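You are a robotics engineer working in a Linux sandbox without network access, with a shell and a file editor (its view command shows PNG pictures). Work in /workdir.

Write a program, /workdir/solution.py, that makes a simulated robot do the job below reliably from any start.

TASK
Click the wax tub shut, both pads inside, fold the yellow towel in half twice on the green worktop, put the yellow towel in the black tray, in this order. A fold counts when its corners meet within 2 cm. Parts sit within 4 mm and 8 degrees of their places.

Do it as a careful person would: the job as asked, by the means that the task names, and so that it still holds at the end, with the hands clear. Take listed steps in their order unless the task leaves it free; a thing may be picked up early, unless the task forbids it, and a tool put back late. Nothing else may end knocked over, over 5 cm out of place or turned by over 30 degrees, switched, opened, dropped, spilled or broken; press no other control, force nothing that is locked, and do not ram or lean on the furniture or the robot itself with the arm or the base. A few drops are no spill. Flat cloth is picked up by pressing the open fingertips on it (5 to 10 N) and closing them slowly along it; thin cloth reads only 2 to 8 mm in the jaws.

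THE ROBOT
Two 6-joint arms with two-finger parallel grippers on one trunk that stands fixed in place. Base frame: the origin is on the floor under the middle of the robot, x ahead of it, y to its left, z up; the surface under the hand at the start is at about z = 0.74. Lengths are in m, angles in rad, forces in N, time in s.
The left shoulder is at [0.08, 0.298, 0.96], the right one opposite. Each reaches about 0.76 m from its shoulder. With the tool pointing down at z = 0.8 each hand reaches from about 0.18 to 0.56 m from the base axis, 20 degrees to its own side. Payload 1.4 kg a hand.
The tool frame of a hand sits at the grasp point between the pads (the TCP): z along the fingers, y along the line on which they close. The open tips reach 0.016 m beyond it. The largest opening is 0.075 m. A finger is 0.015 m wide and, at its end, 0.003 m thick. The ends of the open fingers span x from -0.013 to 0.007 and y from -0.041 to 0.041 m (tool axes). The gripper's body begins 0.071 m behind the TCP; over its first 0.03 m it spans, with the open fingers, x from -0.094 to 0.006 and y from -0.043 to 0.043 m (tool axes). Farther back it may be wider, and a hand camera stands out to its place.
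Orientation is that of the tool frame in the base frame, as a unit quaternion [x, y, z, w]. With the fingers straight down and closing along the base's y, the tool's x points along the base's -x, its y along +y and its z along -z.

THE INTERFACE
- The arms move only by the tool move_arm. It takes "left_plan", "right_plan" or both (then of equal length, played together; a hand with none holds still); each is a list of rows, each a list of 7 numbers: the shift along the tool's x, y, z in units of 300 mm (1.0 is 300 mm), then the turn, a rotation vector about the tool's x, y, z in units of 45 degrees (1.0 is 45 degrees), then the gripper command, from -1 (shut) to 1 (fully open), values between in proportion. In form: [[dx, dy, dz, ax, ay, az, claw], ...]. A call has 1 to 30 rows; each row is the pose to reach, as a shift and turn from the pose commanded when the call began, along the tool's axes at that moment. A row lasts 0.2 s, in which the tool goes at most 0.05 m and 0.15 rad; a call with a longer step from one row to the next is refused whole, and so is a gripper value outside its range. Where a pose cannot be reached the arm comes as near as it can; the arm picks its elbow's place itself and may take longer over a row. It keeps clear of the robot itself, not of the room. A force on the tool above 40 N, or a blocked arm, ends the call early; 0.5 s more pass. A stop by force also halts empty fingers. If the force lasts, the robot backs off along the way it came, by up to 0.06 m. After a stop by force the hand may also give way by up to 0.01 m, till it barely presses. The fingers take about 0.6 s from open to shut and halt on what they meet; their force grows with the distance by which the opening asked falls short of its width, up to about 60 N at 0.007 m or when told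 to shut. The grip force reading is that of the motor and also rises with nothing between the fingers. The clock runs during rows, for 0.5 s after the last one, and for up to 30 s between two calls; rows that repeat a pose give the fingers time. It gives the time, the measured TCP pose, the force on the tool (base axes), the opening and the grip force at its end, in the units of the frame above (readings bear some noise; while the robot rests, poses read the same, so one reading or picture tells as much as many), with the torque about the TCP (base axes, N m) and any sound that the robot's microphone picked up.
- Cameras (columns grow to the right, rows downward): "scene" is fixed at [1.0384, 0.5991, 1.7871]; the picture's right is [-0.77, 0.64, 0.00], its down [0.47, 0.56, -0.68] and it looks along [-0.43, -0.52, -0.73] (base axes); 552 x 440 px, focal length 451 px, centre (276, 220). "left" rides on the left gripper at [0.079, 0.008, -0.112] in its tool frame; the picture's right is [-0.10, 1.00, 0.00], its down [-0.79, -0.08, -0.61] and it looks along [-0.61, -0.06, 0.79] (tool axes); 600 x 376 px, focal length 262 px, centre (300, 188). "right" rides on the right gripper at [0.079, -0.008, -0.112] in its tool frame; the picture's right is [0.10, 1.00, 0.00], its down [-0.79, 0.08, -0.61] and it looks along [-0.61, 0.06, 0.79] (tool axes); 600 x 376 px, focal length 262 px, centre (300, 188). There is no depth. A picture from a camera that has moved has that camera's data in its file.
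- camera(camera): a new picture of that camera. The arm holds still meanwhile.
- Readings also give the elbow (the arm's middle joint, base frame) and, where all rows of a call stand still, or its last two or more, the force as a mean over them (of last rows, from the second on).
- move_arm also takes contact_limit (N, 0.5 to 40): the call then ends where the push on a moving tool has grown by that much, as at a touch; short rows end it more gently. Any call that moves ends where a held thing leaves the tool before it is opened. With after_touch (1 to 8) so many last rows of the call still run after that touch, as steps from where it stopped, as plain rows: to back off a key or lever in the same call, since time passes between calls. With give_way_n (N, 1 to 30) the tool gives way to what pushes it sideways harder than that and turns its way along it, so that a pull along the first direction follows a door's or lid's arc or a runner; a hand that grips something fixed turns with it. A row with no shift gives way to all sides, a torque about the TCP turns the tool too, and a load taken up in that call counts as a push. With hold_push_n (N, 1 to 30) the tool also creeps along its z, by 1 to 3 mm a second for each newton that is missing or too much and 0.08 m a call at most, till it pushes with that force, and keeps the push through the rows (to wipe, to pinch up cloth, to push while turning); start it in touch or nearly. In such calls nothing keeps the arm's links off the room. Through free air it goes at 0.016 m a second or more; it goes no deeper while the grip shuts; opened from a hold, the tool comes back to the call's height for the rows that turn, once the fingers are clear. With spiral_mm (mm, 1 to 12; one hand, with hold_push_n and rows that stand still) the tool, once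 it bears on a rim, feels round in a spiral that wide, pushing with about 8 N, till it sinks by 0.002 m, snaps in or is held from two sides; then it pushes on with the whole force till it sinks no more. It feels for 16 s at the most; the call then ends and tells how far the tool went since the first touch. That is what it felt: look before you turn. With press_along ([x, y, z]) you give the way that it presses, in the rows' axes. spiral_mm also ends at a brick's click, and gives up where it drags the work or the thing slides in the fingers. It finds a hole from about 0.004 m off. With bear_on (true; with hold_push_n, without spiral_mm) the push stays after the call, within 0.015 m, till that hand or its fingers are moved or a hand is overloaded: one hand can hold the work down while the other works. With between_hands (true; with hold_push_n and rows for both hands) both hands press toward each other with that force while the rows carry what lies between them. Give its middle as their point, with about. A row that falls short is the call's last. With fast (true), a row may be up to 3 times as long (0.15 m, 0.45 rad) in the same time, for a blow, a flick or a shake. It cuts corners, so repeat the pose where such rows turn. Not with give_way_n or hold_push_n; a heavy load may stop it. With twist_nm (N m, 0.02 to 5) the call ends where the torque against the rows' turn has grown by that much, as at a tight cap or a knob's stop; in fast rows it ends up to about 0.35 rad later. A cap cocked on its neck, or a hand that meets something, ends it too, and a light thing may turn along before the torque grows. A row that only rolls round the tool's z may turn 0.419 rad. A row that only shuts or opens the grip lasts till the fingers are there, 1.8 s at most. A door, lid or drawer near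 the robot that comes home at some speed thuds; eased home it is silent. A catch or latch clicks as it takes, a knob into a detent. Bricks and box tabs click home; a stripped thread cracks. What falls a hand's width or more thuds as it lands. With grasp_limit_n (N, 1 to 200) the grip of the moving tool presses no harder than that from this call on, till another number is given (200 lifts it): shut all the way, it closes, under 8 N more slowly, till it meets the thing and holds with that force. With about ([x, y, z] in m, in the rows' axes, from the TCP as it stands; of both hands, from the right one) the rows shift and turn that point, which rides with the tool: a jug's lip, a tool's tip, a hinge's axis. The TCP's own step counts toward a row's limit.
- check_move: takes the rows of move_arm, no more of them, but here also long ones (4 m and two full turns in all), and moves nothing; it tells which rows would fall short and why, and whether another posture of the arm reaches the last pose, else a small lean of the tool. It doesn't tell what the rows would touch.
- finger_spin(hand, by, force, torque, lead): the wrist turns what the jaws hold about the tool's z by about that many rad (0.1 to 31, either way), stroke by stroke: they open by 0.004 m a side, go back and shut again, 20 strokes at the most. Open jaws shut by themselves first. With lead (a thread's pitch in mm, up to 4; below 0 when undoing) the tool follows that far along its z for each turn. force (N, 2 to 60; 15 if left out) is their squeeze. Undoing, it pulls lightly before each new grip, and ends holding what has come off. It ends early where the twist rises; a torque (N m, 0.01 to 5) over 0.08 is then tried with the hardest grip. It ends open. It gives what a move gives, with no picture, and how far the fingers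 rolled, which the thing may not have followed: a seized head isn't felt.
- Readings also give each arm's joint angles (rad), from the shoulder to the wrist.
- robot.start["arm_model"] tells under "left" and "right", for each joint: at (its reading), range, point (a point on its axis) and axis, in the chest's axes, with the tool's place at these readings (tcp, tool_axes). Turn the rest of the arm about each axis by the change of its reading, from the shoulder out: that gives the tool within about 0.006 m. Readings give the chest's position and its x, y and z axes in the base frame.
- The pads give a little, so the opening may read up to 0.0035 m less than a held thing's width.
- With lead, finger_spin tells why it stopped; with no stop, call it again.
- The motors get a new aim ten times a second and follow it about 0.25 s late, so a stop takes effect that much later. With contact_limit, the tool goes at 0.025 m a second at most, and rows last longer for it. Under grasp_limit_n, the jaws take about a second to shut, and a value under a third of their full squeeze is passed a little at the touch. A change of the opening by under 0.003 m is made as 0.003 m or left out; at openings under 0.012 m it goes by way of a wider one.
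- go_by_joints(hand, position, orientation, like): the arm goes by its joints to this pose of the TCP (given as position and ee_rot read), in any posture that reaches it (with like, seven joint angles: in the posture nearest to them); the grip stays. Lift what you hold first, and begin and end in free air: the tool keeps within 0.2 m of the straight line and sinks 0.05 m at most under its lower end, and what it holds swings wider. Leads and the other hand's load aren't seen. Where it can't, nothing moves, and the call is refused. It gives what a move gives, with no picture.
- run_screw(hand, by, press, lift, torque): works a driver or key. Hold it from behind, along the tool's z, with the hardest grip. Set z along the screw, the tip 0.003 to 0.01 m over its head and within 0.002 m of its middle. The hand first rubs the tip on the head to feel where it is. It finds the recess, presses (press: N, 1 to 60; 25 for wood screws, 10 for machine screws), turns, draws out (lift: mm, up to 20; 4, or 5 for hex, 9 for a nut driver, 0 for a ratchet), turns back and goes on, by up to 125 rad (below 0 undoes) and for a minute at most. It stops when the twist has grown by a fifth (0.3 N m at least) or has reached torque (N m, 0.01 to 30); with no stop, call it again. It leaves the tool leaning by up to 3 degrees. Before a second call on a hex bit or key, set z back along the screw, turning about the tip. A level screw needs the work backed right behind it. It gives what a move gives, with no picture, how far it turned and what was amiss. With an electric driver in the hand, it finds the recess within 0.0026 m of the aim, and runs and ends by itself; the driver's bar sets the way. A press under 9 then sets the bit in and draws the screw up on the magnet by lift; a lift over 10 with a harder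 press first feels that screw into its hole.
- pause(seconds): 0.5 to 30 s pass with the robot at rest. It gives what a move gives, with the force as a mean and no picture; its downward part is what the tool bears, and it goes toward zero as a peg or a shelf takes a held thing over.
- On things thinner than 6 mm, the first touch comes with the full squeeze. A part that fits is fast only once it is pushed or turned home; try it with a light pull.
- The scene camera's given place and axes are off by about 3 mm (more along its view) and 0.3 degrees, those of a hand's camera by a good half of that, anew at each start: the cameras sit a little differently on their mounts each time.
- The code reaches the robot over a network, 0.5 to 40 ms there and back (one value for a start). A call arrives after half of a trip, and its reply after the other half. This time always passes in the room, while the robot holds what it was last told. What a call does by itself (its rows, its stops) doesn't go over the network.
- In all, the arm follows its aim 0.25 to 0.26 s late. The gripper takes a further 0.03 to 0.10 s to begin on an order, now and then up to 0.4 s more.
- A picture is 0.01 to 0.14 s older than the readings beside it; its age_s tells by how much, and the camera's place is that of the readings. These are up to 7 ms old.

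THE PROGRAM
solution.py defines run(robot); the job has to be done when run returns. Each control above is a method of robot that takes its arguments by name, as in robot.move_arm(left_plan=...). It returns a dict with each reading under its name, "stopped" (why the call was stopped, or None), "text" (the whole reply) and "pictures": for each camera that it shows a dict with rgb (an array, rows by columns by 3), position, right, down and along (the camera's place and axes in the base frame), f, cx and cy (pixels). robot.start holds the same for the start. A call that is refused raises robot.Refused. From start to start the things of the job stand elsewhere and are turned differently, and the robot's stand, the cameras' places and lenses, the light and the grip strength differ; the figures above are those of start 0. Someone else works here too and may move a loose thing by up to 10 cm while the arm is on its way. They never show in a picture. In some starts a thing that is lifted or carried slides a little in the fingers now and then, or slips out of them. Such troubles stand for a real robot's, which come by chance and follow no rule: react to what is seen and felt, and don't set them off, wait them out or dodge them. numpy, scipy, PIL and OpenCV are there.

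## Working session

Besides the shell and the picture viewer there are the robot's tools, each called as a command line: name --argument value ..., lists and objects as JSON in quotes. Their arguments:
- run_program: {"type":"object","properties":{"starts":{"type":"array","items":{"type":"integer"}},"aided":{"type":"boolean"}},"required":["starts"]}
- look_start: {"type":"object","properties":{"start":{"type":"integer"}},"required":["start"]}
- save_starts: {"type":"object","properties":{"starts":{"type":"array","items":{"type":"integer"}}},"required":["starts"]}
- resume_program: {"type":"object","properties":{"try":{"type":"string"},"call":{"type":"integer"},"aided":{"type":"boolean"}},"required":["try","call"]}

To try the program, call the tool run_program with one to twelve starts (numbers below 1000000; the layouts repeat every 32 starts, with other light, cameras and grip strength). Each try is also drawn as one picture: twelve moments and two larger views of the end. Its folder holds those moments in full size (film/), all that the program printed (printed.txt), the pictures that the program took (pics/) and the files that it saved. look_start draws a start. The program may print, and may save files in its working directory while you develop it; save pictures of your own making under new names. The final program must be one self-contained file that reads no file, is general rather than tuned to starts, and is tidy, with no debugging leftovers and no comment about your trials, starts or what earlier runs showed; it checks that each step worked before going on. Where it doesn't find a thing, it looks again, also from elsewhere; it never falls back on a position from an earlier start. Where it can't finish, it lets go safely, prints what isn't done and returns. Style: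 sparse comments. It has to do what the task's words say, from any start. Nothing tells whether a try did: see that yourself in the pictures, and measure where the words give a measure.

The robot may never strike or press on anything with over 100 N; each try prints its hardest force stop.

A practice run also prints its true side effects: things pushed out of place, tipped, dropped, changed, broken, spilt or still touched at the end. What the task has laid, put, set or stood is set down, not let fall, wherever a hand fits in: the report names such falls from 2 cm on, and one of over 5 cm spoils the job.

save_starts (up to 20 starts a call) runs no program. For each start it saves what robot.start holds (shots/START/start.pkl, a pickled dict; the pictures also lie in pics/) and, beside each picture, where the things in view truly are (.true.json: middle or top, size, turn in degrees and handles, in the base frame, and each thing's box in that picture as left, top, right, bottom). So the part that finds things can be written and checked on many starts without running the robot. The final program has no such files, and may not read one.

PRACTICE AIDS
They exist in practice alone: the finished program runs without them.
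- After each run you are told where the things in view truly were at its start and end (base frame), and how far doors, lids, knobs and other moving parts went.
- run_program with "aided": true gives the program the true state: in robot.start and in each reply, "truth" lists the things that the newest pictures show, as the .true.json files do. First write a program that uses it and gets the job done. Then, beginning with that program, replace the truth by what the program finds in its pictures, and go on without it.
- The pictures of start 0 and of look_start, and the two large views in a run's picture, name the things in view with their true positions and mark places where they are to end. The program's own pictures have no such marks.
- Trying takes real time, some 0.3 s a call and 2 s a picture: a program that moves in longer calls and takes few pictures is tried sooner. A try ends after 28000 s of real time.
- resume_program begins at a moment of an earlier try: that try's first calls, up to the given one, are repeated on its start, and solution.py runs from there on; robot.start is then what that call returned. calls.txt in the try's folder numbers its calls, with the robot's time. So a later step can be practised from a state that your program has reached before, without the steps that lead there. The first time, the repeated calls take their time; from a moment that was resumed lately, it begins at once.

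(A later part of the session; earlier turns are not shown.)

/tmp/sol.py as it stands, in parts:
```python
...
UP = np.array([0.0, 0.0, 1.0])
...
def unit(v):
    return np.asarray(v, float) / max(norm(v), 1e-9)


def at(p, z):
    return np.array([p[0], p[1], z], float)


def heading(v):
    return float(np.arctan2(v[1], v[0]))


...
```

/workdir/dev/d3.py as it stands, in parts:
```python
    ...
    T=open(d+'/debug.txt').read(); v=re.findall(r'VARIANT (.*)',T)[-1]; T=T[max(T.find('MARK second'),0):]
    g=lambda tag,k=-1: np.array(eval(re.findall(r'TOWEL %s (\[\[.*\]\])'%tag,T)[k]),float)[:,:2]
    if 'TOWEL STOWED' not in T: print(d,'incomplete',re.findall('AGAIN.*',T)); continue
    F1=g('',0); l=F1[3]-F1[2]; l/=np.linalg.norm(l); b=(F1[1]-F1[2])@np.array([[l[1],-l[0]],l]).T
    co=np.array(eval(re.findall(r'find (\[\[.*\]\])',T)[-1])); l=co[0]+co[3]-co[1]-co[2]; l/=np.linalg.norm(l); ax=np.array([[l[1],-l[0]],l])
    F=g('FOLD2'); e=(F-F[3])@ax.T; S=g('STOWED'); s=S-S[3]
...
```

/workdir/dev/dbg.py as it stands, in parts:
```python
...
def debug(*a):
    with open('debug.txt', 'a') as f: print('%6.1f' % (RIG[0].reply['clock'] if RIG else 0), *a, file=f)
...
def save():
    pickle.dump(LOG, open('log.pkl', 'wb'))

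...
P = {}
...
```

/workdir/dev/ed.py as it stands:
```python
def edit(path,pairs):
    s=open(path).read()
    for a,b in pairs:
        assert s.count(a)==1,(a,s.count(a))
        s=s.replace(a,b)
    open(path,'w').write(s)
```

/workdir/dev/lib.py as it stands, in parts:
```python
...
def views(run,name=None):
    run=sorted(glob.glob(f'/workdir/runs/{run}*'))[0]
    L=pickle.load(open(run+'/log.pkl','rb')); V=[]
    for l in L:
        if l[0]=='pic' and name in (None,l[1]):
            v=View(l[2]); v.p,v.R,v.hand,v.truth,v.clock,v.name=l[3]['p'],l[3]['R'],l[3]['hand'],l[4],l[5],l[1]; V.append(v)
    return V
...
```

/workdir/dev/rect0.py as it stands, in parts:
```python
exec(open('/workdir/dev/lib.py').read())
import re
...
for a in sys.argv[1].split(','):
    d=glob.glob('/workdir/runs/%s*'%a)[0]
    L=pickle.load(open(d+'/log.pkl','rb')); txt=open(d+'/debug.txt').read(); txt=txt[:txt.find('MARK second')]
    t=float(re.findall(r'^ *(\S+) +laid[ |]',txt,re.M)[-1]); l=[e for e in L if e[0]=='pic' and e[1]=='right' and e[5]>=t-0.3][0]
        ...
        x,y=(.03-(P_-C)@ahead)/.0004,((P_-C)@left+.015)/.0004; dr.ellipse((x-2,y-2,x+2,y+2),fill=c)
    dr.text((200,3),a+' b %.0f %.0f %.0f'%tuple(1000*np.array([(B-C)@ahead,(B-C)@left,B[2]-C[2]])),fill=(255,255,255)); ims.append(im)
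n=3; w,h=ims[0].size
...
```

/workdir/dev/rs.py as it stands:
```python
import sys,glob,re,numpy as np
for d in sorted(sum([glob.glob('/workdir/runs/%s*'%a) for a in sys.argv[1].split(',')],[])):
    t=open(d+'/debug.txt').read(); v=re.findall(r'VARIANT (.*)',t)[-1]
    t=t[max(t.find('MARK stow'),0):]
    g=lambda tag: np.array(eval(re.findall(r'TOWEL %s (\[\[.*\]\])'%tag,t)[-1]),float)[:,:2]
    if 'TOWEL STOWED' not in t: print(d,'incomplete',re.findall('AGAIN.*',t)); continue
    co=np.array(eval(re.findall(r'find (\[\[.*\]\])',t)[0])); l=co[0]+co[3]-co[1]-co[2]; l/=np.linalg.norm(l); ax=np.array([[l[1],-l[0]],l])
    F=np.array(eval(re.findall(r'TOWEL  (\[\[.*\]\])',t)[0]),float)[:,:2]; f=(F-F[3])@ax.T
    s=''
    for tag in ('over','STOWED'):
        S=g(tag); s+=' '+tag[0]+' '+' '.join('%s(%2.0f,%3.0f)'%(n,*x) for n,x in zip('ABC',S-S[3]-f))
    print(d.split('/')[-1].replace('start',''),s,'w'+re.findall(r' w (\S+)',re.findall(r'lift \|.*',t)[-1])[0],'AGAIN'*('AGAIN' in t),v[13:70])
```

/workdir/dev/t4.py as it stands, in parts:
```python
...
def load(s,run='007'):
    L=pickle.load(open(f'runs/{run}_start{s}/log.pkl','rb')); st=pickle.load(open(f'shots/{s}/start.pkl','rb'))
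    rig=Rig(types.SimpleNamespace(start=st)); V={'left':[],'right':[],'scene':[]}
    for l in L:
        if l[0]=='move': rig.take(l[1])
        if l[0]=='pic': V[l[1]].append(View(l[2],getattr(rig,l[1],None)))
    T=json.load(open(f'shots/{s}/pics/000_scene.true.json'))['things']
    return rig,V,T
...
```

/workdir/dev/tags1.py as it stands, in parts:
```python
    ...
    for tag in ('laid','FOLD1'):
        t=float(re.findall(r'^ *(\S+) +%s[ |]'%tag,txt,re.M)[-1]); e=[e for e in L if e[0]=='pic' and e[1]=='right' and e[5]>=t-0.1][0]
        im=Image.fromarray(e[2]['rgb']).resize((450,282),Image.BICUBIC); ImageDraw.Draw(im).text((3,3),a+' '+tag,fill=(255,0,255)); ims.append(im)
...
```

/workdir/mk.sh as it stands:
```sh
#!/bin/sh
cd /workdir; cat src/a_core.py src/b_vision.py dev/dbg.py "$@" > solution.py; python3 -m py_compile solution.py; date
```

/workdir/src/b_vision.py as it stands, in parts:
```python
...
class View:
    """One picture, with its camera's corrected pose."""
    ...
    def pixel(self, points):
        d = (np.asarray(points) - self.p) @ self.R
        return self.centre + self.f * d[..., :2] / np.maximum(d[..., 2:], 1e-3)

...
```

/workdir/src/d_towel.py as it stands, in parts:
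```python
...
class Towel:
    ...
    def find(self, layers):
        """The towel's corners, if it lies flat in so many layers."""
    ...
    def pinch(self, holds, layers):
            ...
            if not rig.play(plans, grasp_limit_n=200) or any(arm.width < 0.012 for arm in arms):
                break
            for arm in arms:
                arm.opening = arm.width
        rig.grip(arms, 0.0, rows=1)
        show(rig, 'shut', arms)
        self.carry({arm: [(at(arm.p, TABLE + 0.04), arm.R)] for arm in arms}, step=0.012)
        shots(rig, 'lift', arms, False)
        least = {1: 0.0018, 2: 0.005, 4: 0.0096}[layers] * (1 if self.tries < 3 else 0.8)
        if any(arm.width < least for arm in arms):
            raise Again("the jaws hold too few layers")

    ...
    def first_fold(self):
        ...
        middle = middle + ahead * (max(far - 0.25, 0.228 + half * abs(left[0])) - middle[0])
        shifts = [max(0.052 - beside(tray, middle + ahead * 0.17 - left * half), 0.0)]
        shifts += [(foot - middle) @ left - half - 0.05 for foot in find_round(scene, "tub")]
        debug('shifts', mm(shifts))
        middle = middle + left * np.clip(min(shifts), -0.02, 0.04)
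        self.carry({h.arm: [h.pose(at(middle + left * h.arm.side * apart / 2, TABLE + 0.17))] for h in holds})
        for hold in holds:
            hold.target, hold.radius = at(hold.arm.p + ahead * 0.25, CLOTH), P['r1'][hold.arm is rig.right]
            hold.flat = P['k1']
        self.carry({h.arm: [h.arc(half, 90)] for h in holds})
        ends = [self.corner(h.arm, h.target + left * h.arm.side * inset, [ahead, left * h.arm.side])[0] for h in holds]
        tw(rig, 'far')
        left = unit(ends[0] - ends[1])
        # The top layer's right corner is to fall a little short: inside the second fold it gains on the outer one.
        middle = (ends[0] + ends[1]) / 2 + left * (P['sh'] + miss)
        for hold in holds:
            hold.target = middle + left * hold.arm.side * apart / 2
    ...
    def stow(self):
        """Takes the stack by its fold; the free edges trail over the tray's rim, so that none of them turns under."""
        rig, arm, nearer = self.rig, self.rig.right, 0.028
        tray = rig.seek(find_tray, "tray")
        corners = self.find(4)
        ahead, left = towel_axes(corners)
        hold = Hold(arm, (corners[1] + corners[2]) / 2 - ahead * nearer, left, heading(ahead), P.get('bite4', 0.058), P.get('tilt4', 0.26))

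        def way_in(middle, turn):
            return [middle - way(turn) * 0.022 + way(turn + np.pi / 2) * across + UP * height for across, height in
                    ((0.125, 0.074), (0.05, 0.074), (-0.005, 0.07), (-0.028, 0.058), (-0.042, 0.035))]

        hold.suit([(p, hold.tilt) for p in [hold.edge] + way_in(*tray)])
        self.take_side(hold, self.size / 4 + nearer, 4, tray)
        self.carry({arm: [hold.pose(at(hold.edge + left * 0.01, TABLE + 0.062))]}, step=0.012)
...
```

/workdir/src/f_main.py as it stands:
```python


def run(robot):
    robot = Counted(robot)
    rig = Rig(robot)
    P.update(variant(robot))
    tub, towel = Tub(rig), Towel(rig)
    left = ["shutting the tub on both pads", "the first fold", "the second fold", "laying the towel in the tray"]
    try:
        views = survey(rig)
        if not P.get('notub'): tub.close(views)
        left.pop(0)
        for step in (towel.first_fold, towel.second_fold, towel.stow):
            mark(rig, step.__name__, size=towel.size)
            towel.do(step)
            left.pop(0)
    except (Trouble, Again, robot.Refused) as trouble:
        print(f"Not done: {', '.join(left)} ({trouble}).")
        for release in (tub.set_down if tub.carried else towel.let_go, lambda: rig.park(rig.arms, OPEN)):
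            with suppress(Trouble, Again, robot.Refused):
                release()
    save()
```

View /workdir/dev/v.png

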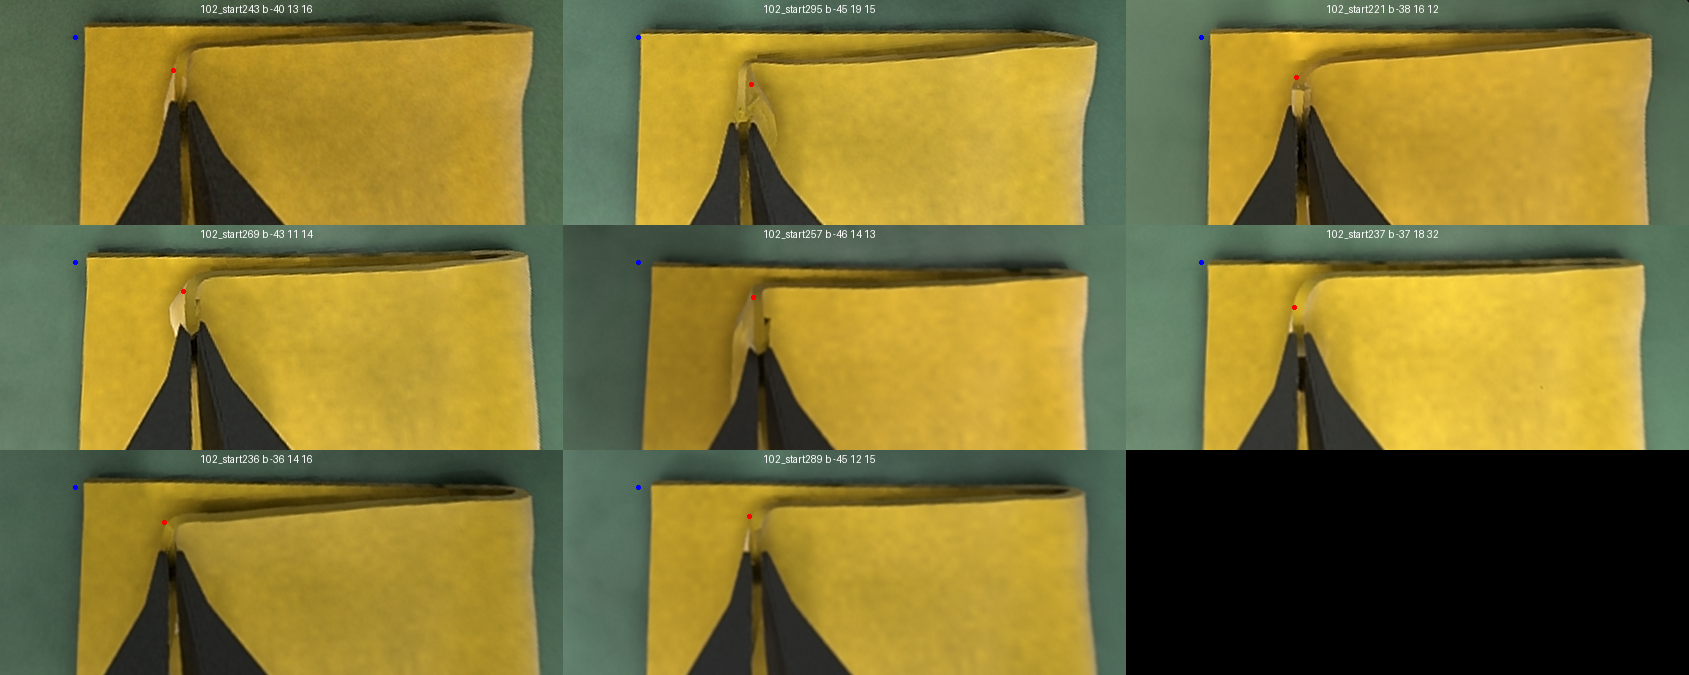

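```bash
cd /workdir && cat > dev/rect.py <<'EOF'
exec(open('/workdir/dev/lib.py').read())
import re
from PIL import Image, ImageDraw
ims=[]; side=sys.argv[2]
for a in sys.argv[1].split(','):
  for tag in ('laid','FOLD1'):
    d=glob.glob('/workdir/runs/%s*'%a)[0]
    L=pickle.load(open(d+'/log.pkl','rb')); txt=open(d+'/debug.txt').read(); txt=txt[:txt.find('MARK second')]
    t=float(re.findall(r'^ *(\S+) +%s[ |]'%tag,txt,re.M)[-1]); l=[e for e in L if e[0]=='pic' and e[1]==side and e[5]>=t-0.3][0]
    v=View(l[2]); v.p,v.R=l[3]['p'],l[3]['R']
    A,B,C,D=np.array(eval(re.findall(r'TOWEL %s (\[\[.*\]\])'%tag,txt)[-1]))/1000; left=unit(at(D-C,0)); ahead=np.cross(left,UP)
    if side=='left': B,C,left=A,D,-left
    X,Y=np.meshgrid(np.arange(.03,-.195,-.0005),np.arange(-.02,.075,.0005))
    uv=v.pixel(at(C,.75)+X[...,None]*ahead+Y[...,None]*left).astype(np.float32)
    im=cv2.remap(v.rgb,uv[...,0],uv[...,1],cv2.INTER_CUBIC); im=Image.fromarray(im.clip(0,255).astype(np.uint8)); dr=ImageDraw.Draw(im)
    for P_,c in ((B,(255,0,0)),(C,(0,0,255))):
        x,y=(.03-(P_-C)@ahead)/.0005,((P_-C)@left+.02)/.0005; dr.ellipse((x-2,y-2,x+2,y+2),fill=c)
    dr.text((200,3),a+' %.0f %.0f %.0f'%tuple(1000*np.array([(B-C)@ahead,(B-C)@left,B[2]-C[2]])),fill=(255,255,255)); ims.append(im)
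n=4; w,h=ims[0].size
c=Image.new('RGB',(w*n,h*((len(ims)+n-1)//n)))
for k,i in enumerate(ims): c.paste(i,((k%n)*w,(k//n)*h))
c.save('/workdir/dev/v.png')
EOF
python3 dev/rect.py 102_start236,102_start257,095_start236,095_start257,102_start243,102_start295 left; for d in runs/102*; do echo -n "${d:14} "; sed -n '/MARK second/,/MARK stow/p' $d/debug.txt | grep -E "TOWEL (laid|FOLD2)|laid \||overhang" | tail -4 | sed 's/^ *[0-9.]* *//; s/F \[[^]]*\]//; s/TOWEL [a-zA-Z2]* \[\[[^]]*\], //; s/\]\] .*/]/; s/, /,/g' | tr '\n' ' '; echo; done
```

```text
221 overhang right [14,'h'] radius 140.5 laid | r tip [419.3  46.5 763.9]  w 5.8 g 39 [493,94,762],[501,16,789],[500,100,743] [500,95,754],[506,88,761],[500,100,743] 
236 overhang right [5,'h'] radius 139.8 laid | r tip [409.6  43.1 765.9]  w 6.5 g 25 [489,74,779],[487,13,790],[494,92,744] [490,84,754],[497,79,758],[494,92,744] 
237 overhang right [10,'h'] radius 139.8 laid | r tip [414.5  46.4 762.9]  w 6.9 g 44 [490,27,794],[488,14,788],[497,84,744] [500,87,754],[501,74,762],[497,84,743] 
243 overhang right [8,'h'] radius 137.7 laid | r tip [ 471.2 -114.3  763.4]  w 7.9 g 28 [551,-107,795],[550,-124,787],[551,-57,744] [548,-55,754],[552,-68,761],[551,-57,743] 
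257 overhang right [16,'h'] radius 128.8 laid | r tip [457.8 -10.6 765.8]  w 6.8 g 44 [539,-17,788],[539,-40,766],[541,50,744] [532,55,752],[538,49,760],[541,50,744] 
269 overhang right [7,'h'] radius 139.1 laid | r tip [412.4  42.7 764.5]  w 7.4 g 31 [486,29,797],[483,2,790],[494,74,744] [500,75,749],[506,62,759],[494,74,743] 
289 overhang right [11,'h'] radius 133.0 laid | r tip [474.9 -22.  762.4]  w 7.4 g 46 [554,-24,795],[559,-31,798],[550,49,744] [554,32,755],[565,21,759],[551,49,744] 
295 overhang right [14,'h'] radius 137.0 laid | r tip [ 416.7 -126.1  765.4]  w 6.1 g 37 [483,-75,774],[489,-141,786],[495,-67,743] [488,-68,754],[488,-70,761],[495,-68,743] 
```

View /workdir/dev/v.png

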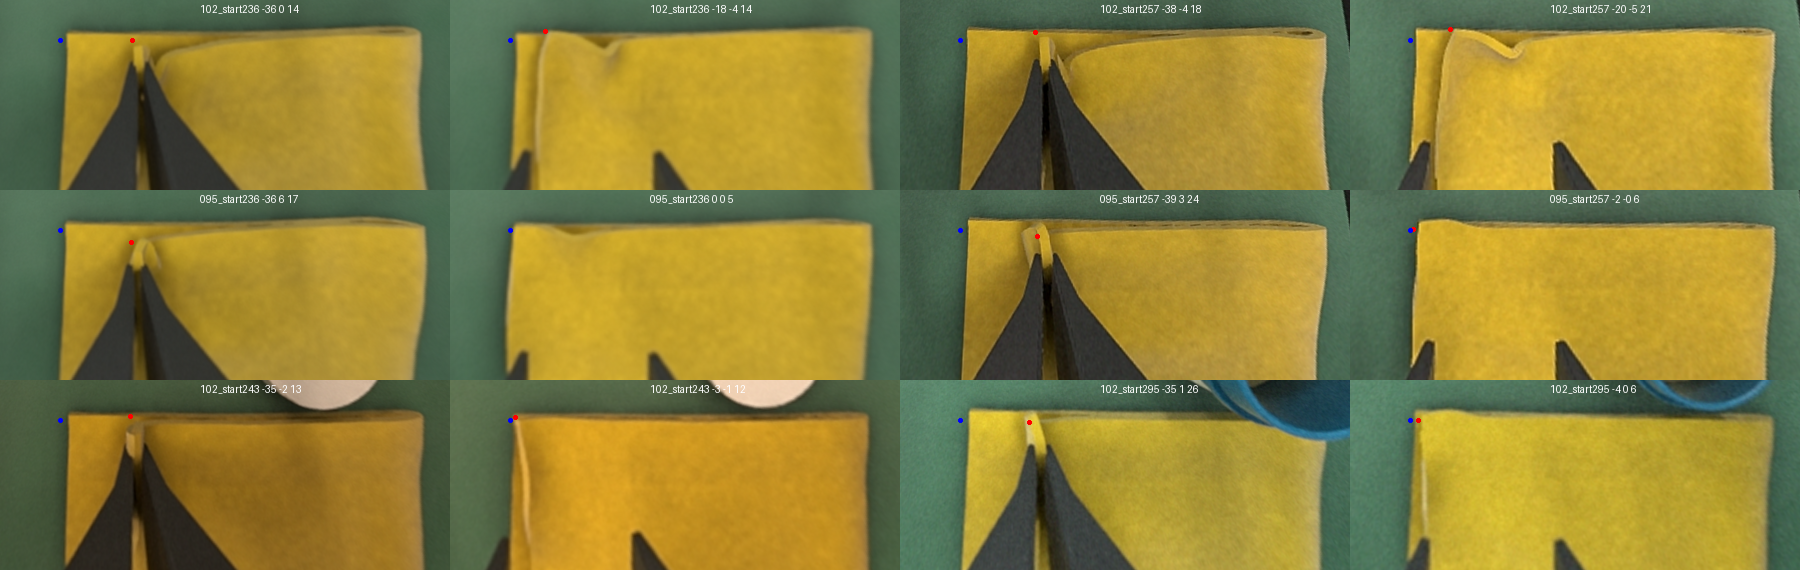

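```bash
cd /workdir && cat > dev/rect2.py <<'EOF'
exec(open('/workdir/dev/lib.py').read())
import re
from PIL import Image, ImageDraw
ims=[]
for a in sys.argv[1].split(','):
  for tag,cam in (('laid','right'),('FOLD2','right'),('FOLD2','scene')):
    d=glob.glob('/workdir/runs/%s*'%a)[0]
    L=pickle.load(open(d+'/log.pkl','rb')); txt=open(d+'/debug.txt').read(); co=np.array(eval(re.findall(r'find (\[\[.*\]\])',txt)[-1])); txt=txt[:txt.find('MARK stow')]
    t=float(re.findall(r'^ *(\S+) +%s[ |]'%tag,txt,re.M)[-1]); l=[e for e in L if e[0]=='pic' and e[1]==cam and e[5]>=t-0.3][0]
    v=View(l[2]); v.p,v.R=l[3]['p'],l[3]['R']
    A,B,C,D=np.array(eval(re.findall(r'TOWEL %s (\[\[.*\]\])'%tag,txt)[-1]))/1000; left=unit(at(co[0]+co[3]-co[1]-co[2],0)); ahead=np.cross(left,UP)
    Y,X=np.meshgrid(np.arange(.03,-.21,-.0008),np.arange(.025,-.2,-.0008))
    uv=v.pixel(at(D,.755)+X[...,None]*ahead+Y[...,None]*left).astype(np.float32)
    im=cv2.remap(v.rgb,uv[...,0],uv[...,1],cv2.INTER_CUBIC); im=Image.fromarray(im.clip(0,255).astype(np.uint8)); dr=ImageDraw.Draw(im)
    for P_,c in ((B,(255,0,0)),(C,(0,0,255)),(D,(255,255,255))):
        y,x=(.025-(P_-D)@ahead)/.0008,(.03-(P_-D)@left)/.0008; dr.ellipse((x-2,y-2,x+2,y+2),fill=c)
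    dr.text((100,3),a+' '+tag,fill=(255,255,255)); ims.append(im)
n=6; w,h=ims[0].size
c=Image.new('RGB',(w*n,h*((len(ims)+n-1)//n)))
for k,i in enumerate(ims): c.paste(i,((k%n)*w,(k//n)*h))
c.save('/workdir/dev/v.png')
EOF
python3 dev/rect2.py 102_start289,098_start289,102_start236,102_start221,102_start295,102_start257,095_start218,098_start229
```

```text
(no output)
```

View /workdir/dev/v.png

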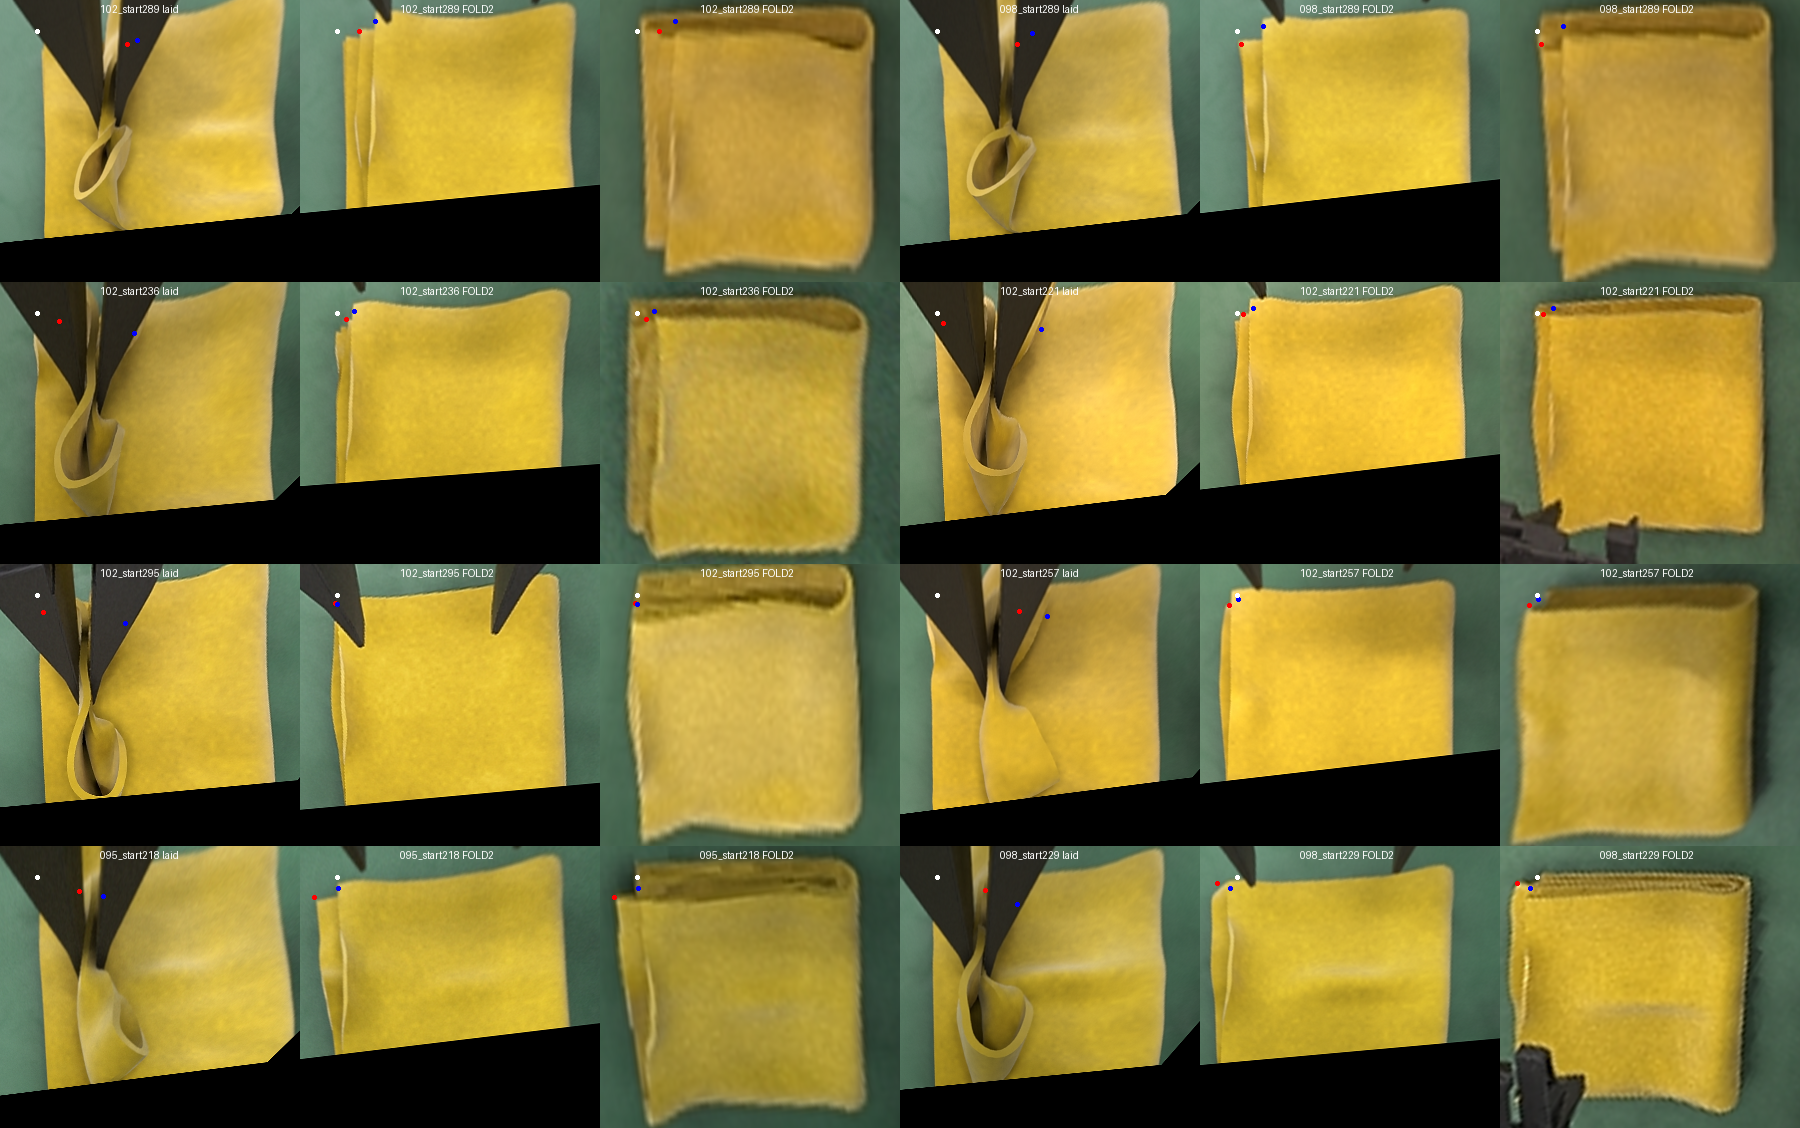

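```bash
cd /workdir && python3 - <<'EOF'
exec(open('dev/ed.py').read())
edit('src/d_towel.py',[("hold.flat = P['k1']","hold.flat = P['k1'][hold.arm is rig.right]")])
EOF
echo "{'all': dict(notub=1, r1=(.145,.147), k1=(0,.14), lim1=(-.03,.03), r2=.142, k2=.1, lim2=(-.01,.036), sh=.006)}" > dev/variants.txt
./mk.sh src/c_tub.py src/d_towel.py src/e_survey.py src/f_main.py
```

```text
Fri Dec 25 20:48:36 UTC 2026
```

run_program --starts '[243,295,221,269,257,237,236,289,218,250,229,220]' --aided true

```text
start 243: the program ran to its end; ended at 117 s after 101 calls; force stops 0; side effects: none; picture: runs/103_start243/film.png
truly, at the start (base frame, m): wax tub middle [0.488, 0.405, 0.772], turned 141.0 degrees; wax pad middle [0.659, 0.24, 0.748], turned 0.0 degrees; wax pad middle [0.575, 0.167, 0.748], turned 83.0 degrees; tub lid middle [0.394, 0.114, 0.747], turned 21.0 degrees; yellow towel middle [0.594, -0.083, 0.744], its own corners [[0.394, 0.059, 0.744], [0.442, -0.28, 0.743], [0.796, -0.234, 0.745], [0.744, 0.118, 0.744]], 98% lying open; green worktop top [0.652, -0.1, 0.74], turned -90.0 degrees; black tray top [0.51, -0.45, 0.744], turned -90.0 degrees
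truly, at the end (base frame, m): wax tub middle [0.488, 0.405, 0.772], turned 141.0 degrees; wax pad middle [0.659, 0.24, 0.748], turned 0.0 degrees; wax pad middle [0.575, 0.167, 0.748], turned 83.0 degrees; tub lid middle [0.394, 0.114, 0.747], turned 21.0 degrees; yellow towel middle [0.516, -0.452, 0.756], its own corners [[0.589, -0.358, 0.751], [0.594, -0.352, 0.753], [0.596, -0.366, 0.764], [0.594, -0.364, 0.747]], 26% lying open; green worktop top [0.652, -0.1, 0.74], turned -90.0 degrees; black tray top [0.51, -0.45, 0.744], turned -90.0 degrees; black tray middle [0.51, -0.45, 0.76], turned -90.0 degrees

start 295: the program ran to its end; ended at 105 s after 102 calls; force stops 0; side effects: none; picture: runs/103_start295/film.png
truly, at the start (base frame, m): wax tub middle [0.348, 0.074, 0.772], turned -9.0 degrees; wax pad middle [0.602, 0.16, 0.748], turned -11.0 degrees; wax pad middle [0.492, 0.323, 0.748], turned -154.0 degrees; tub lid middle [0.326, 0.177, 0.747], turned -41.0 degrees; yellow towel middle [0.472, -0.128, 0.744], its own corners [[0.272, 0.014, 0.744], [0.32, -0.326, 0.743], [0.674, -0.278, 0.745], [0.621, 0.073, 0.744]], 98% lying open; green worktop top [0.602, -0.15, 0.74], turned -90.0 degrees; black tray top [0.46, -0.5, 0.744], turned -90.0 degrees
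truly, at the end (base frame, m): wax tub middle [0.348, 0.074, 0.772], turned -9.0 degrees; wax pad middle [0.602, 0.16, 0.748], turned -11.0 degrees; wax pad middle [0.492, 0.323, 0.748], turned -154.0 degrees; tub lid middle [0.326, 0.177, 0.747], turned -41.0 degrees; yellow towel middle [0.469, -0.49, 0.756], its own corners [[0.545, -0.4, 0.752], [0.548, -0.394, 0.755], [0.544, -0.404, 0.767], [0.549, -0.4, 0.747]], 26% lying open; green worktop top [0.602, -0.15, 0.74], turned -90.0 degrees; black tray top [0.46, -0.5, 0.744], turned -90.0 degrees; black tray middle [0.46, -0.5, 0.76], turned -90.0 degrees

start 221: the program ran to its end; ended at 117 s after 105 calls; force stops 0; side effects: none; picture: runs/103_start221/film.png
truly, at the start (base frame, m): wax tub middle [0.272, 0.275, 0.772], turned 92.0 degrees; wax pad middle [0.361, 0.343, 0.748], turned -69.0 degrees; wax pad middle [0.405, 0.44, 0.748], turned 161.0 degrees; tub lid middle [0.303, 0.457, 0.747], turned -2.0 degrees; yellow towel middle [0.467, 0.083, 0.744], its own corners [[0.27, 0.229, 0.744], [0.311, -0.111, 0.743], [0.666, -0.072, 0.745], [0.621, 0.281, 0.744]], 98% lying open; green worktop top [0.502, 0.05, 0.74], turned -90.0 degrees; black tray top [0.36, -0.3, 0.744], turned -90.0 degrees; black tray middle [0.36, -0.3, 0.76], turned -90.0 degrees
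truly, at the end (base frame, m): wax tub middle [0.272, 0.275, 0.772], turned 92.0 degrees; wax pad middle [0.361, 0.343, 0.748], turned -69.0 degrees; wax pad middle [0.405, 0.44, 0.748], turned 161.0 degrees; tub lid middle [0.303, 0.457, 0.747], turned -2.0 degrees; yellow towel middle [0.363, -0.294, 0.756], its own corners [[0.436, -0.199, 0.751], [0.443, -0.199, 0.755], [0.444, -0.209, 0.764], [0.44, -0.202, 0.747]], 26% lying open; green worktop top [0.502, 0.05, 0.74], turned -90.0 degrees; black tray top [0.36, -0.3, 0.744], turned -90.0 degrees; black tray middle [0.36, -0.3, 0.76], turned -90.0 degrees

start 269: the program ran to its end; ended at 129 s after 101 calls; force stops 0; side effects: none; picture: runs/103_start269/film.png
truly, at the start (base frame, m): wax tub middle [0.321, 0.298, 0.772], turned 103.0 degrees; wax pad middle [0.533, 0.477, 0.748], turned 91.0 degrees; wax pad middle [0.515, 0.34, 0.748], turned 45.0 degrees; tub lid middle [0.343, 0.492, 0.747], turned -7.0 degrees; yellow towel middle [0.552, 0.073, 0.744], its own corners [[0.38, 0.248, 0.744], [0.368, -0.095, 0.743], [0.725, -0.111, 0.745], [0.734, 0.245, 0.744]], 98% lying open; green worktop top [0.602, 0.05, 0.74], turned -90.0 degrees; black tray top [0.46, -0.3, 0.744], turned -90.0 degrees; black tray middle [0.46, -0.3, 0.76], turned -90.0 degrees
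truly, at the end (base frame, m): wax tub middle [0.321, 0.298, 0.772], turned 103.0 degrees; wax pad middle [0.533, 0.477, 0.748], turned 91.0 degrees; wax pad middle [0.515, 0.34, 0.748], turned 45.0 degrees; tub lid middle [0.343, 0.492, 0.747], turned -7.0 degrees; yellow towel middle [0.459, -0.298, 0.756], its own corners [[0.533, -0.213, 0.753], [0.545, -0.204, 0.747], [0.548, -0.217, 0.764], [0.536, -0.206, 0.747]], 27% lying open; green worktop top [0.602, 0.05, 0.74], turned -90.0 degrees; black tray top [0.46, -0.3, 0.744], turned -90.0 degrees; black tray middle [0.46, -0.3, 0.76], turned -90.0 degrees

start 257: the program ran to its end; ended at 121 s after 102 calls; force stops 0; side effects: none; picture: runs/103_start257/film.png
truly, at the start (base frame, m): wax tub middle [0.474, 0.49, 0.772], turned -164.0 degrees; wax pad middle [0.36, 0.364, 0.748], turned -97.0 degrees; wax pad middle [0.516, 0.244, 0.748], turned 112.0 degrees; tub lid middle [0.497, 0.383, 0.747], turned -170.0 degrees; yellow towel middle [0.548, 0.026, 0.744], its own corners [[0.344, 0.162, 0.744], [0.402, -0.176, 0.743], [0.754, -0.119, 0.745], [0.692, 0.231, 0.744]], 98% lying open; green worktop top [0.652, 0.0, 0.74], turned -90.0 degrees; black tray top [0.51, -0.35, 0.744], turned -90.0 degrees; black tray middle [0.51, -0.35, 0.76], turned -90.0 degrees
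truly, at the end (base frame, m): wax tub middle [0.474, 0.49, 0.772], turned -164.0 degrees; wax pad middle [0.36, 0.364, 0.748], turned -97.0 degrees; wax pad middle [0.516, 0.244, 0.748], turned 112.0 degrees; tub lid middle [0.497, 0.383, 0.747], turned -170.0 degrees; yellow towel middle [0.515, -0.34, 0.756], its own corners [[0.586, -0.243, 0.75], [0.592, -0.243, 0.753], [0.591, -0.254, 0.765], [0.59, -0.248, 0.747]], 26% lying open; green worktop top [0.652, 0.0, 0.74], turned -90.0 degrees; black tray top [0.51, -0.35, 0.744], turned -90.0 degrees; black tray middle [0.51, -0.35, 0.76], turned -90.0 degrees

start 237: the program ran to its end; ended at 132 s after 104 calls; force stops 0; side effects: none; picture: runs/103_start237/film.png
truly, at the start (base frame, m): wax tub middle [0.321, 0.298, 0.772], turned 103.0 degrees; wax pad middle [0.533, 0.477, 0.748], turned 91.0 degrees; wax pad middle [0.515, 0.34, 0.748], turned 45.0 degrees; tub lid middle [0.343, 0.492, 0.747], turned -7.0 degrees; yellow towel middle [0.552, 0.073, 0.744], its own corners [[0.38, 0.248, 0.744], [0.368, -0.095, 0.743], [0.725, -0.111, 0.745], [0.734, 0.245, 0.744]], 98% lying open; green worktop top [0.602, 0.05, 0.74], turned -90.0 degrees; black tray top [0.46, -0.3, 0.744], turned -90.0 degrees; black tray middle [0.46, -0.3, 0.76], turned -90.0 degrees
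truly, at the end (base frame, m): wax tub middle [0.321, 0.298, 0.772], turned 103.0 degrees; wax pad middle [0.533, 0.477, 0.748], turned 91.0 degrees; wax pad middle [0.515, 0.34, 0.748], turned 45.0 degrees; tub lid middle [0.343, 0.492, 0.747], turned -7.0 degrees; yellow towel middle [0.462, -0.298, 0.756], its own corners [[0.54, -0.211, 0.752], [0.533, -0.195, 0.753], [0.542, -0.211, 0.765], [0.539, -0.209, 0.747]], 26% lying open; green worktop top [0.602, 0.05, 0.74], turned -90.0 degrees; black tray top [0.46, -0.3, 0.744], turned -90.0 degrees; black tray middle [0.46, -0.3, 0.76], turned -90.0 degrees

start 236: the program ran to its end; ended at 197 s after 141 calls; force stops 0; side effects: none; picture: runs/103_start236/film.png
truly, at the start (base frame, m): wax tub middle [0.291, 0.423, 0.772], turned 179.0 degrees; wax pad middle [0.339, 0.567, 0.748], turned 116.0 degrees; wax pad middle [0.33, 0.327, 0.748], turned -132.0 degrees; tub lid middle [0.546, 0.355, 0.747], turned 164.0 degrees; yellow towel middle [0.479, 0.054, 0.744], its own corners [[0.289, 0.209, 0.744], [0.315, -0.134, 0.743], [0.671, -0.109, 0.745], [0.641, 0.245, 0.744]], 98% lying open; green worktop top [0.552, 0.05, 0.74], turned -90.0 degrees; black tray top [0.41, -0.3, 0.744], turned -90.0 degrees; black tray middle [0.41, -0.3, 0.76], turned -90.0 degrees
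truly, at the end (base frame, m): wax tub middle [0.291, 0.423, 0.772], turned 179.0 degrees; wax pad middle [0.339, 0.567, 0.748], turned 116.0 degrees; wax pad middle [0.33, 0.327, 0.748], turned -132.0 degrees; tub lid middle [0.546, 0.355, 0.747], turned 164.0 degrees; yellow towel middle [0.411, -0.308, 0.756], its own corners [[0.485, -0.206, 0.753], [0.482, -0.215, 0.759], [0.492, -0.229, 0.764], [0.49, -0.208, 0.748]], 26% lying open; green worktop top [0.552, 0.05, 0.74], turned -90.0 degrees; black tray top [0.41, -0.3, 0.744], turned -90.0 degrees; black tray middle [0.41, -0.3, 0.76], turned -90.0 degrees

start 289: the program ran to its end; ended at 115 s after 101 calls; force stops 0; side effects: none; picture: runs/103_start289/film.png
truly, at the start (base frame, m): wax tub middle [0.474, 0.49, 0.772], turned -164.0 degrees; wax pad middle [0.36, 0.364, 0.748], turned -97.0 degrees; wax pad middle [0.516, 0.244, 0.748], turned 112.0 degrees; tub lid middle [0.497, 0.383, 0.747], turned -170.0 degrees; yellow towel middle [0.548, 0.026, 0.744], its own corners [[0.344, 0.162, 0.744], [0.402, -0.176, 0.743], [0.754, -0.119, 0.745], [0.692, 0.231, 0.744]], 98% lying open; green worktop top [0.652, 0.0, 0.74], turned -90.0 degrees; black tray top [0.51, -0.35, 0.744], turned -90.0 degrees
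truly, at the end (base frame, m): wax tub middle [0.474, 0.49, 0.772], turned -164.0 degrees; wax pad middle [0.36, 0.364, 0.748], turned -97.0 degrees; wax pad middle [0.516, 0.244, 0.748], turned 112.0 degrees; tub lid middle [0.497, 0.383, 0.747], turned -170.0 degrees; yellow towel middle [0.509, -0.347, 0.756], its own corners [[0.578, -0.248, 0.753], [0.576, -0.245, 0.759], [0.581, -0.259, 0.764], [0.582, -0.243, 0.748]], 26% lying open; green worktop top [0.652, 0.0, 0.74], turned -90.0 degrees; black tray top [0.51, -0.35, 0.744], turned -90.0 degrees; black tray middle [0.51, -0.35, 0.76], turned -90.0 degrees

start 218: the program ran to its end; ended at 114 s after 103 calls; force stops 0; side effects: none; picture: runs/103_start218/film.png
truly, at the start (base frame, m): wax tub middle [0.566, 0.531, 0.772], turned 18.0 degrees; wax pad middle [0.428, 0.481, 0.748], turned -167.0 degrees; wax pad middle [0.462, 0.326, 0.748], turned 41.0 degrees; tub lid middle [0.33, 0.576, 0.747], turned -132.0 degrees; yellow towel middle [0.452, 0.058, 0.744], its own corners [[0.254, 0.202, 0.744], [0.298, -0.138, 0.743], [0.652, -0.095, 0.745], [0.604, 0.258, 0.744]], 98% lying open; green worktop top [0.552, 0.05, 0.74], turned -90.0 degrees; black tray top [0.41, -0.3, 0.744], turned -90.0 degrees; black tray middle [0.41, -0.3, 0.76], turned -90.0 degrees
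truly, at the end (base frame, m): wax tub middle [0.566, 0.531, 0.772], turned 18.0 degrees; wax pad middle [0.428, 0.481, 0.748], turned -167.0 degrees; wax pad middle [0.462, 0.326, 0.748], turned 41.0 degrees; tub lid middle [0.33, 0.576, 0.747], turned -132.0 degrees; yellow towel middle [0.411, -0.297, 0.756], its own corners [[0.486, -0.203, 0.751], [0.495, -0.205, 0.751], [0.489, -0.213, 0.766], [0.49, -0.207, 0.747]], 26% lying open; green worktop top [0.552, 0.05, 0.74], turned -90.0 degrees; black tray top [0.41, -0.3, 0.744], turned -90.0 degrees; black tray middle [0.41, -0.3, 0.76], turned -90.0 degrees

start 250: the program ran to its end; ended at 117 s after 101 calls; force stops 0; side effects: none; picture: runs/103_start250/film.png
truly, at the start (base frame, m): wax tub middle [0.566, 0.531, 0.772], turned 18.0 degrees; wax pad middle [0.428, 0.481, 0.748], turned -167.0 degrees; wax pad middle [0.462, 0.326, 0.748], turned 41.0 degrees; tub lid middle [0.33, 0.576, 0.747], turned -132.0 degrees; yellow towel middle [0.452, 0.058, 0.744], its own corners [[0.254, 0.202, 0.744], [0.298, -0.138, 0.743], [0.652, -0.095, 0.745], [0.604, 0.258, 0.744]], 98% lying open; green worktop top [0.552, 0.05, 0.74], turned -90.0 degrees; black tray top [0.41, -0.3, 0.744], turned -90.0 degrees; black tray middle [0.41, -0.3, 0.76], turned -90.0 degrees
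truly, at the end (base frame, m): wax tub middle [0.566, 0.531, 0.772], turned 18.0 degrees; wax pad middle [0.428, 0.481, 0.748], turned -167.0 degrees; wax pad middle [0.462, 0.326, 0.748], turned 41.0 degrees; tub lid middle [0.33, 0.576, 0.747], turned -132.0 degrees; yellow towel middle [0.404, -0.295, 0.756], its own corners [[0.48, -0.2, 0.752], [0.482, -0.199, 0.757], [0.49, -0.212, 0.763], [0.484, -0.203, 0.747]], 26% lying open; green worktop top [0.552, 0.05, 0.74], turned -90.0 degrees; black tray top [0.41, -0.3, 0.744], turned -90.0 degrees; black tray middle [0.41, -0.3, 0.76], turned -90.0 degrees

start 229: the program ran to its end; ended at 126 s after 104 calls; force stops 0; side effects: none; picture: runs/103_start229/film.png
truly, at the start (base frame, m): wax tub middle [0.343, 0.304, 0.772], turned -173.0 degrees; wax pad middle [0.528, 0.32, 0.748], turned 60.0 degrees; wax pad middle [0.434, 0.446, 0.748], turned -103.0 degrees; tub lid middle [0.209, 0.316, 0.747], turned -86.0 degrees; yellow towel middle [0.45, 0.013, 0.744], its own corners [[0.25, 0.155, 0.744], [0.299, -0.185, 0.743], [0.652, -0.137, 0.745], [0.599, 0.214, 0.744]], 98% lying open; green worktop top [0.502, 0.0, 0.74], turned -90.0 degrees; black tray top [0.36, -0.35, 0.744], turned -90.0 degrees; black tray middle [0.36, -0.35, 0.76], turned -90.0 degrees
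truly, at the end (base frame, m): wax tub middle [0.343, 0.304, 0.772], turned -173.0 degrees; wax pad middle [0.528, 0.32, 0.748], turned 60.0 degrees; wax pad middle [0.434, 0.446, 0.748], turned -103.0 degrees; tub lid middle [0.209, 0.316, 0.747], turned -86.0 degrees; yellow towel middle [0.368, -0.342, 0.756], its own corners [[0.444, -0.248, 0.75], [0.446, -0.246, 0.755], [0.443, -0.257, 0.767], [0.449, -0.253, 0.747]], 26% lying open; green worktop top [0.502, 0.0, 0.74], turned -90.0 degrees; black tray top [0.36, -0.35, 0.744], turned -90.0 degrees; black tray middle [0.36, -0.35, 0.76], turned -90.0 degrees

start 220: the program ran to its end; ended at 121 s after 101 calls; force stops 0; side effects: none; picture: runs/103_start220/film.png
truly, at the start (base frame, m): wax tub middle [0.417, 0.42, 0.772], turned 35.0 degrees; wax pad middle [0.484, 0.191, 0.748], turned 110.0 degrees; wax pad middle [0.418, 0.279, 0.748], turned -163.0 degrees; tub lid middle [0.345, 0.186, 0.747], turned -46.0 degrees; yellow towel middle [0.435, -0.071, 0.744], its own corners [[0.223, 0.053, 0.744], [0.301, -0.281, 0.743], [0.649, -0.204, 0.745], [0.566, 0.142, 0.744]], 98% lying open; green worktop top [0.552, -0.1, 0.74], turned -90.0 degrees; black tray top [0.41, -0.45, 0.744], turned -90.0 degrees; red tray middle [0.31, 0.81, 0.753], turned -90.0 degrees
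truly, at the end (base frame, m): wax tub middle [0.417, 0.42, 0.772], turned 35.0 degrees; wax pad middle [0.484, 0.191, 0.748], turned 110.0 degrees; wax pad middle [0.418, 0.279, 0.748], turned -163.0 degrees; tub lid middle [0.345, 0.186, 0.747], turned -46.0 degrees; yellow towel middle [0.416, -0.446, 0.756], its own corners [[0.488, -0.349, 0.751], [0.492, -0.349, 0.756], [0.497, -0.362, 0.765], [0.493, -0.352, 0.747]], 26% lying open; green worktop top [0.552, -0.1, 0.74], turned -90.0 degrees; black tray top [0.41, -0.45, 0.744], turned -90.0 degrees; black tray middle [0.41, -0.45, 0.76], turned -90.0 degrees
```

```bash
cd /workdir && python3 dev/d2.py 103; python3 dev/rs.py 103 | sed 's/ o A([^)]*) B([^)]*) C([^)]*)//'; for d in runs/103*; do sed -n '/MARK first/,/MARK second/p' $d/debug.txt | grep overhang | awk '{printf "%s%s ",substr($3,1,1),$4}'; done
```

```text
 218  -5   4  16  17  24 -84   2 -12   2   1  14   5  -1   2  -6  10  20 4 
 220  -5   2   3  12  12 -89  -5  -5  -3 -10  14  -1   4   3 -10  16   0 12 
 221  -5   3   3  12  12 -88   2  -5  -1  -8  11   3   4   3  -7  13  16 10 
 229  -5   6  13  17  21 -90  -4 -15   6   1  15  -3  -6   7  -4  11   8 16 
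 236  -5   3  -6  14  15 -89  -7  -0  -1  -7  12  -8   2  -7 -21  24  20 15 AGAIN
 237  -1  -1  -5   6   8 -88  -8  -3  11  -5  17  -6   3  14  -2  18  12 7 
 243  -5   4  10  15  18 -82   1  -5  10  -1  13   0   2  12  -2  14   4 4 
 250  -4   0  -3  14  15 -88  -4  -1   4  -4   9  -2   6   4  -9  16  20 26 
 257  -5   3  13  16  21 -88   3 -11   0  -2  14   2   1   5  -6  12  12 18 
 269  -1   4  11  11  16 -80   4  -2  10   2  11   9  12   2 -11  16  16 22 
 289  -6   3   1  10  10 -83  -4  -4   0 -10  12  -6  -1  -2 -16  16  16 25 
 295  -1   2  17  19  26 -84   3 -15  10   7  17  -1  -5   6  -4  11   0 13 
       a  ya   b  yb  m1 tip exB exC eyB eyC  m2 sxB sxC syB syC  mS pitch
      -4   3   6  14  16 -86  -1  -6   4  -3  13  -1   2   4  -8  15  12
     1.7 1.7 7.9 3.6 5.3 3.2 4.2 5.0 4.9 5.1 2.4 4.7 4.6 5.4 5.5 3.7 7.1
103_218  S A( 0, -1) B( 3,  0) C(11, -7) w13.9  'r1': (0.145, 0.147), 'k1': (0, 0.14), 'lim1': (-0.03, 0.
103_220  S A( 0, -0) B( 4,  6) C( 9,  0) w13.7  'r1': (0.145, 0.147), 'k1': (0, 0.14), 'lim1': (-0.03, 0.
103_221  S A( 2,  0) B( 1,  4) C( 9,  1) w13.4  'r1': (0.145, 0.147), 'k1': (0, 0.14), 'lim1': (-0.03, 0.
103_229  S A(-1,  0) B( 1,  1) C( 9, -5) w12.8  'r1': (0.145, 0.147), 'k1': (0, 0.14), 'lim1': (-0.03, 0.
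103_236  S A(-2, -3) B(-1, -7) C( 3,-14) w11.0 AGAIN 'r1': (0.145, 0.147), 'k1': (0, 0.14), 'lim1': (-0.03, 0.
103_237  S A( 2, -1) B( 2,  3) C( 6,  3) w13.0  'r1': (0.145, 0.147), 'k1': (0, 0.14), 'lim1': (-0.03, 0.
103_243  S A( 1,  2) B(-1,  2) C( 7, -1) w11.5  'r1': (0.145, 0.147), 'k1': (0, 0.14), 'lim1': (-0.03, 0.
103_250  S A( 2, -0) B( 2,  0) C( 7, -5) w15.9  'r1': (0.145, 0.147), 'k1': (0, 0.14), 'lim1': (-0.03, 0.
103_257  S A( 0,  1) B(-1,  5) C(12, -4) w13.6  'r1': (0.145, 0.147), 'k1': (0, 0.14), 'lim1': (-0.03, 0.
103_269  S A(-1,-10) B( 5, -8) C(14,-13) w10.3  'r1': (0.145, 0.147), 'k1': (0, 0.14), 'lim1': (-0.03, 0.
103_289  S A(-1, -7) B(-2, -2) C( 3, -6) w9.9  'r1': (0.145, 0.147), 'k1': (0, 0.14), 'lim1': (-0.03, 0.
103_295  S A(-2, -5) B(-4, -4) C(10,-11) w11.2  'r1': (0.145, 0.147), 'k1': (0, 0.14), 'lim1': (-0.03, 0.
l[5, r[0, l[0, r[5, l[-3, r[0, l[-1, r[5, l[1, r[-3, l[0, r[8, l[-2, r[-3, l[-1, r[-3, l[-1, r[8, l[0, r[0, l[6, r[12, l[-5, r[5, 
```

```bash
cd /workdir && python3 - <<'EOF'
exec(open('dev/ed.py').read())
edit('src/d_towel.py',[("heading(ahead), P.get('bite4', 0.058), P.get('tilt4', 0.26))","heading(ahead), *((0.058, 0.26) if self.tries == 1 else (0.068, 0.2)))"),
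("4: 0.0096}[layers]","4: 0.0114 if self.tries == 1 else 0.0096}[layers]")])
EOF
echo "{'all': dict(notub=1, r1=(.144,.146), k1=(.1,.14), lim1=(-.03,.03), r2=.143, k2=.1, lim2=(-.01,.036), sh=.006)}" > dev/variants.txt
./mk.sh src/c_tub.py src/d_towel.py src/e_survey.py src/f_main.py
```

```text
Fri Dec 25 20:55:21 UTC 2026
```

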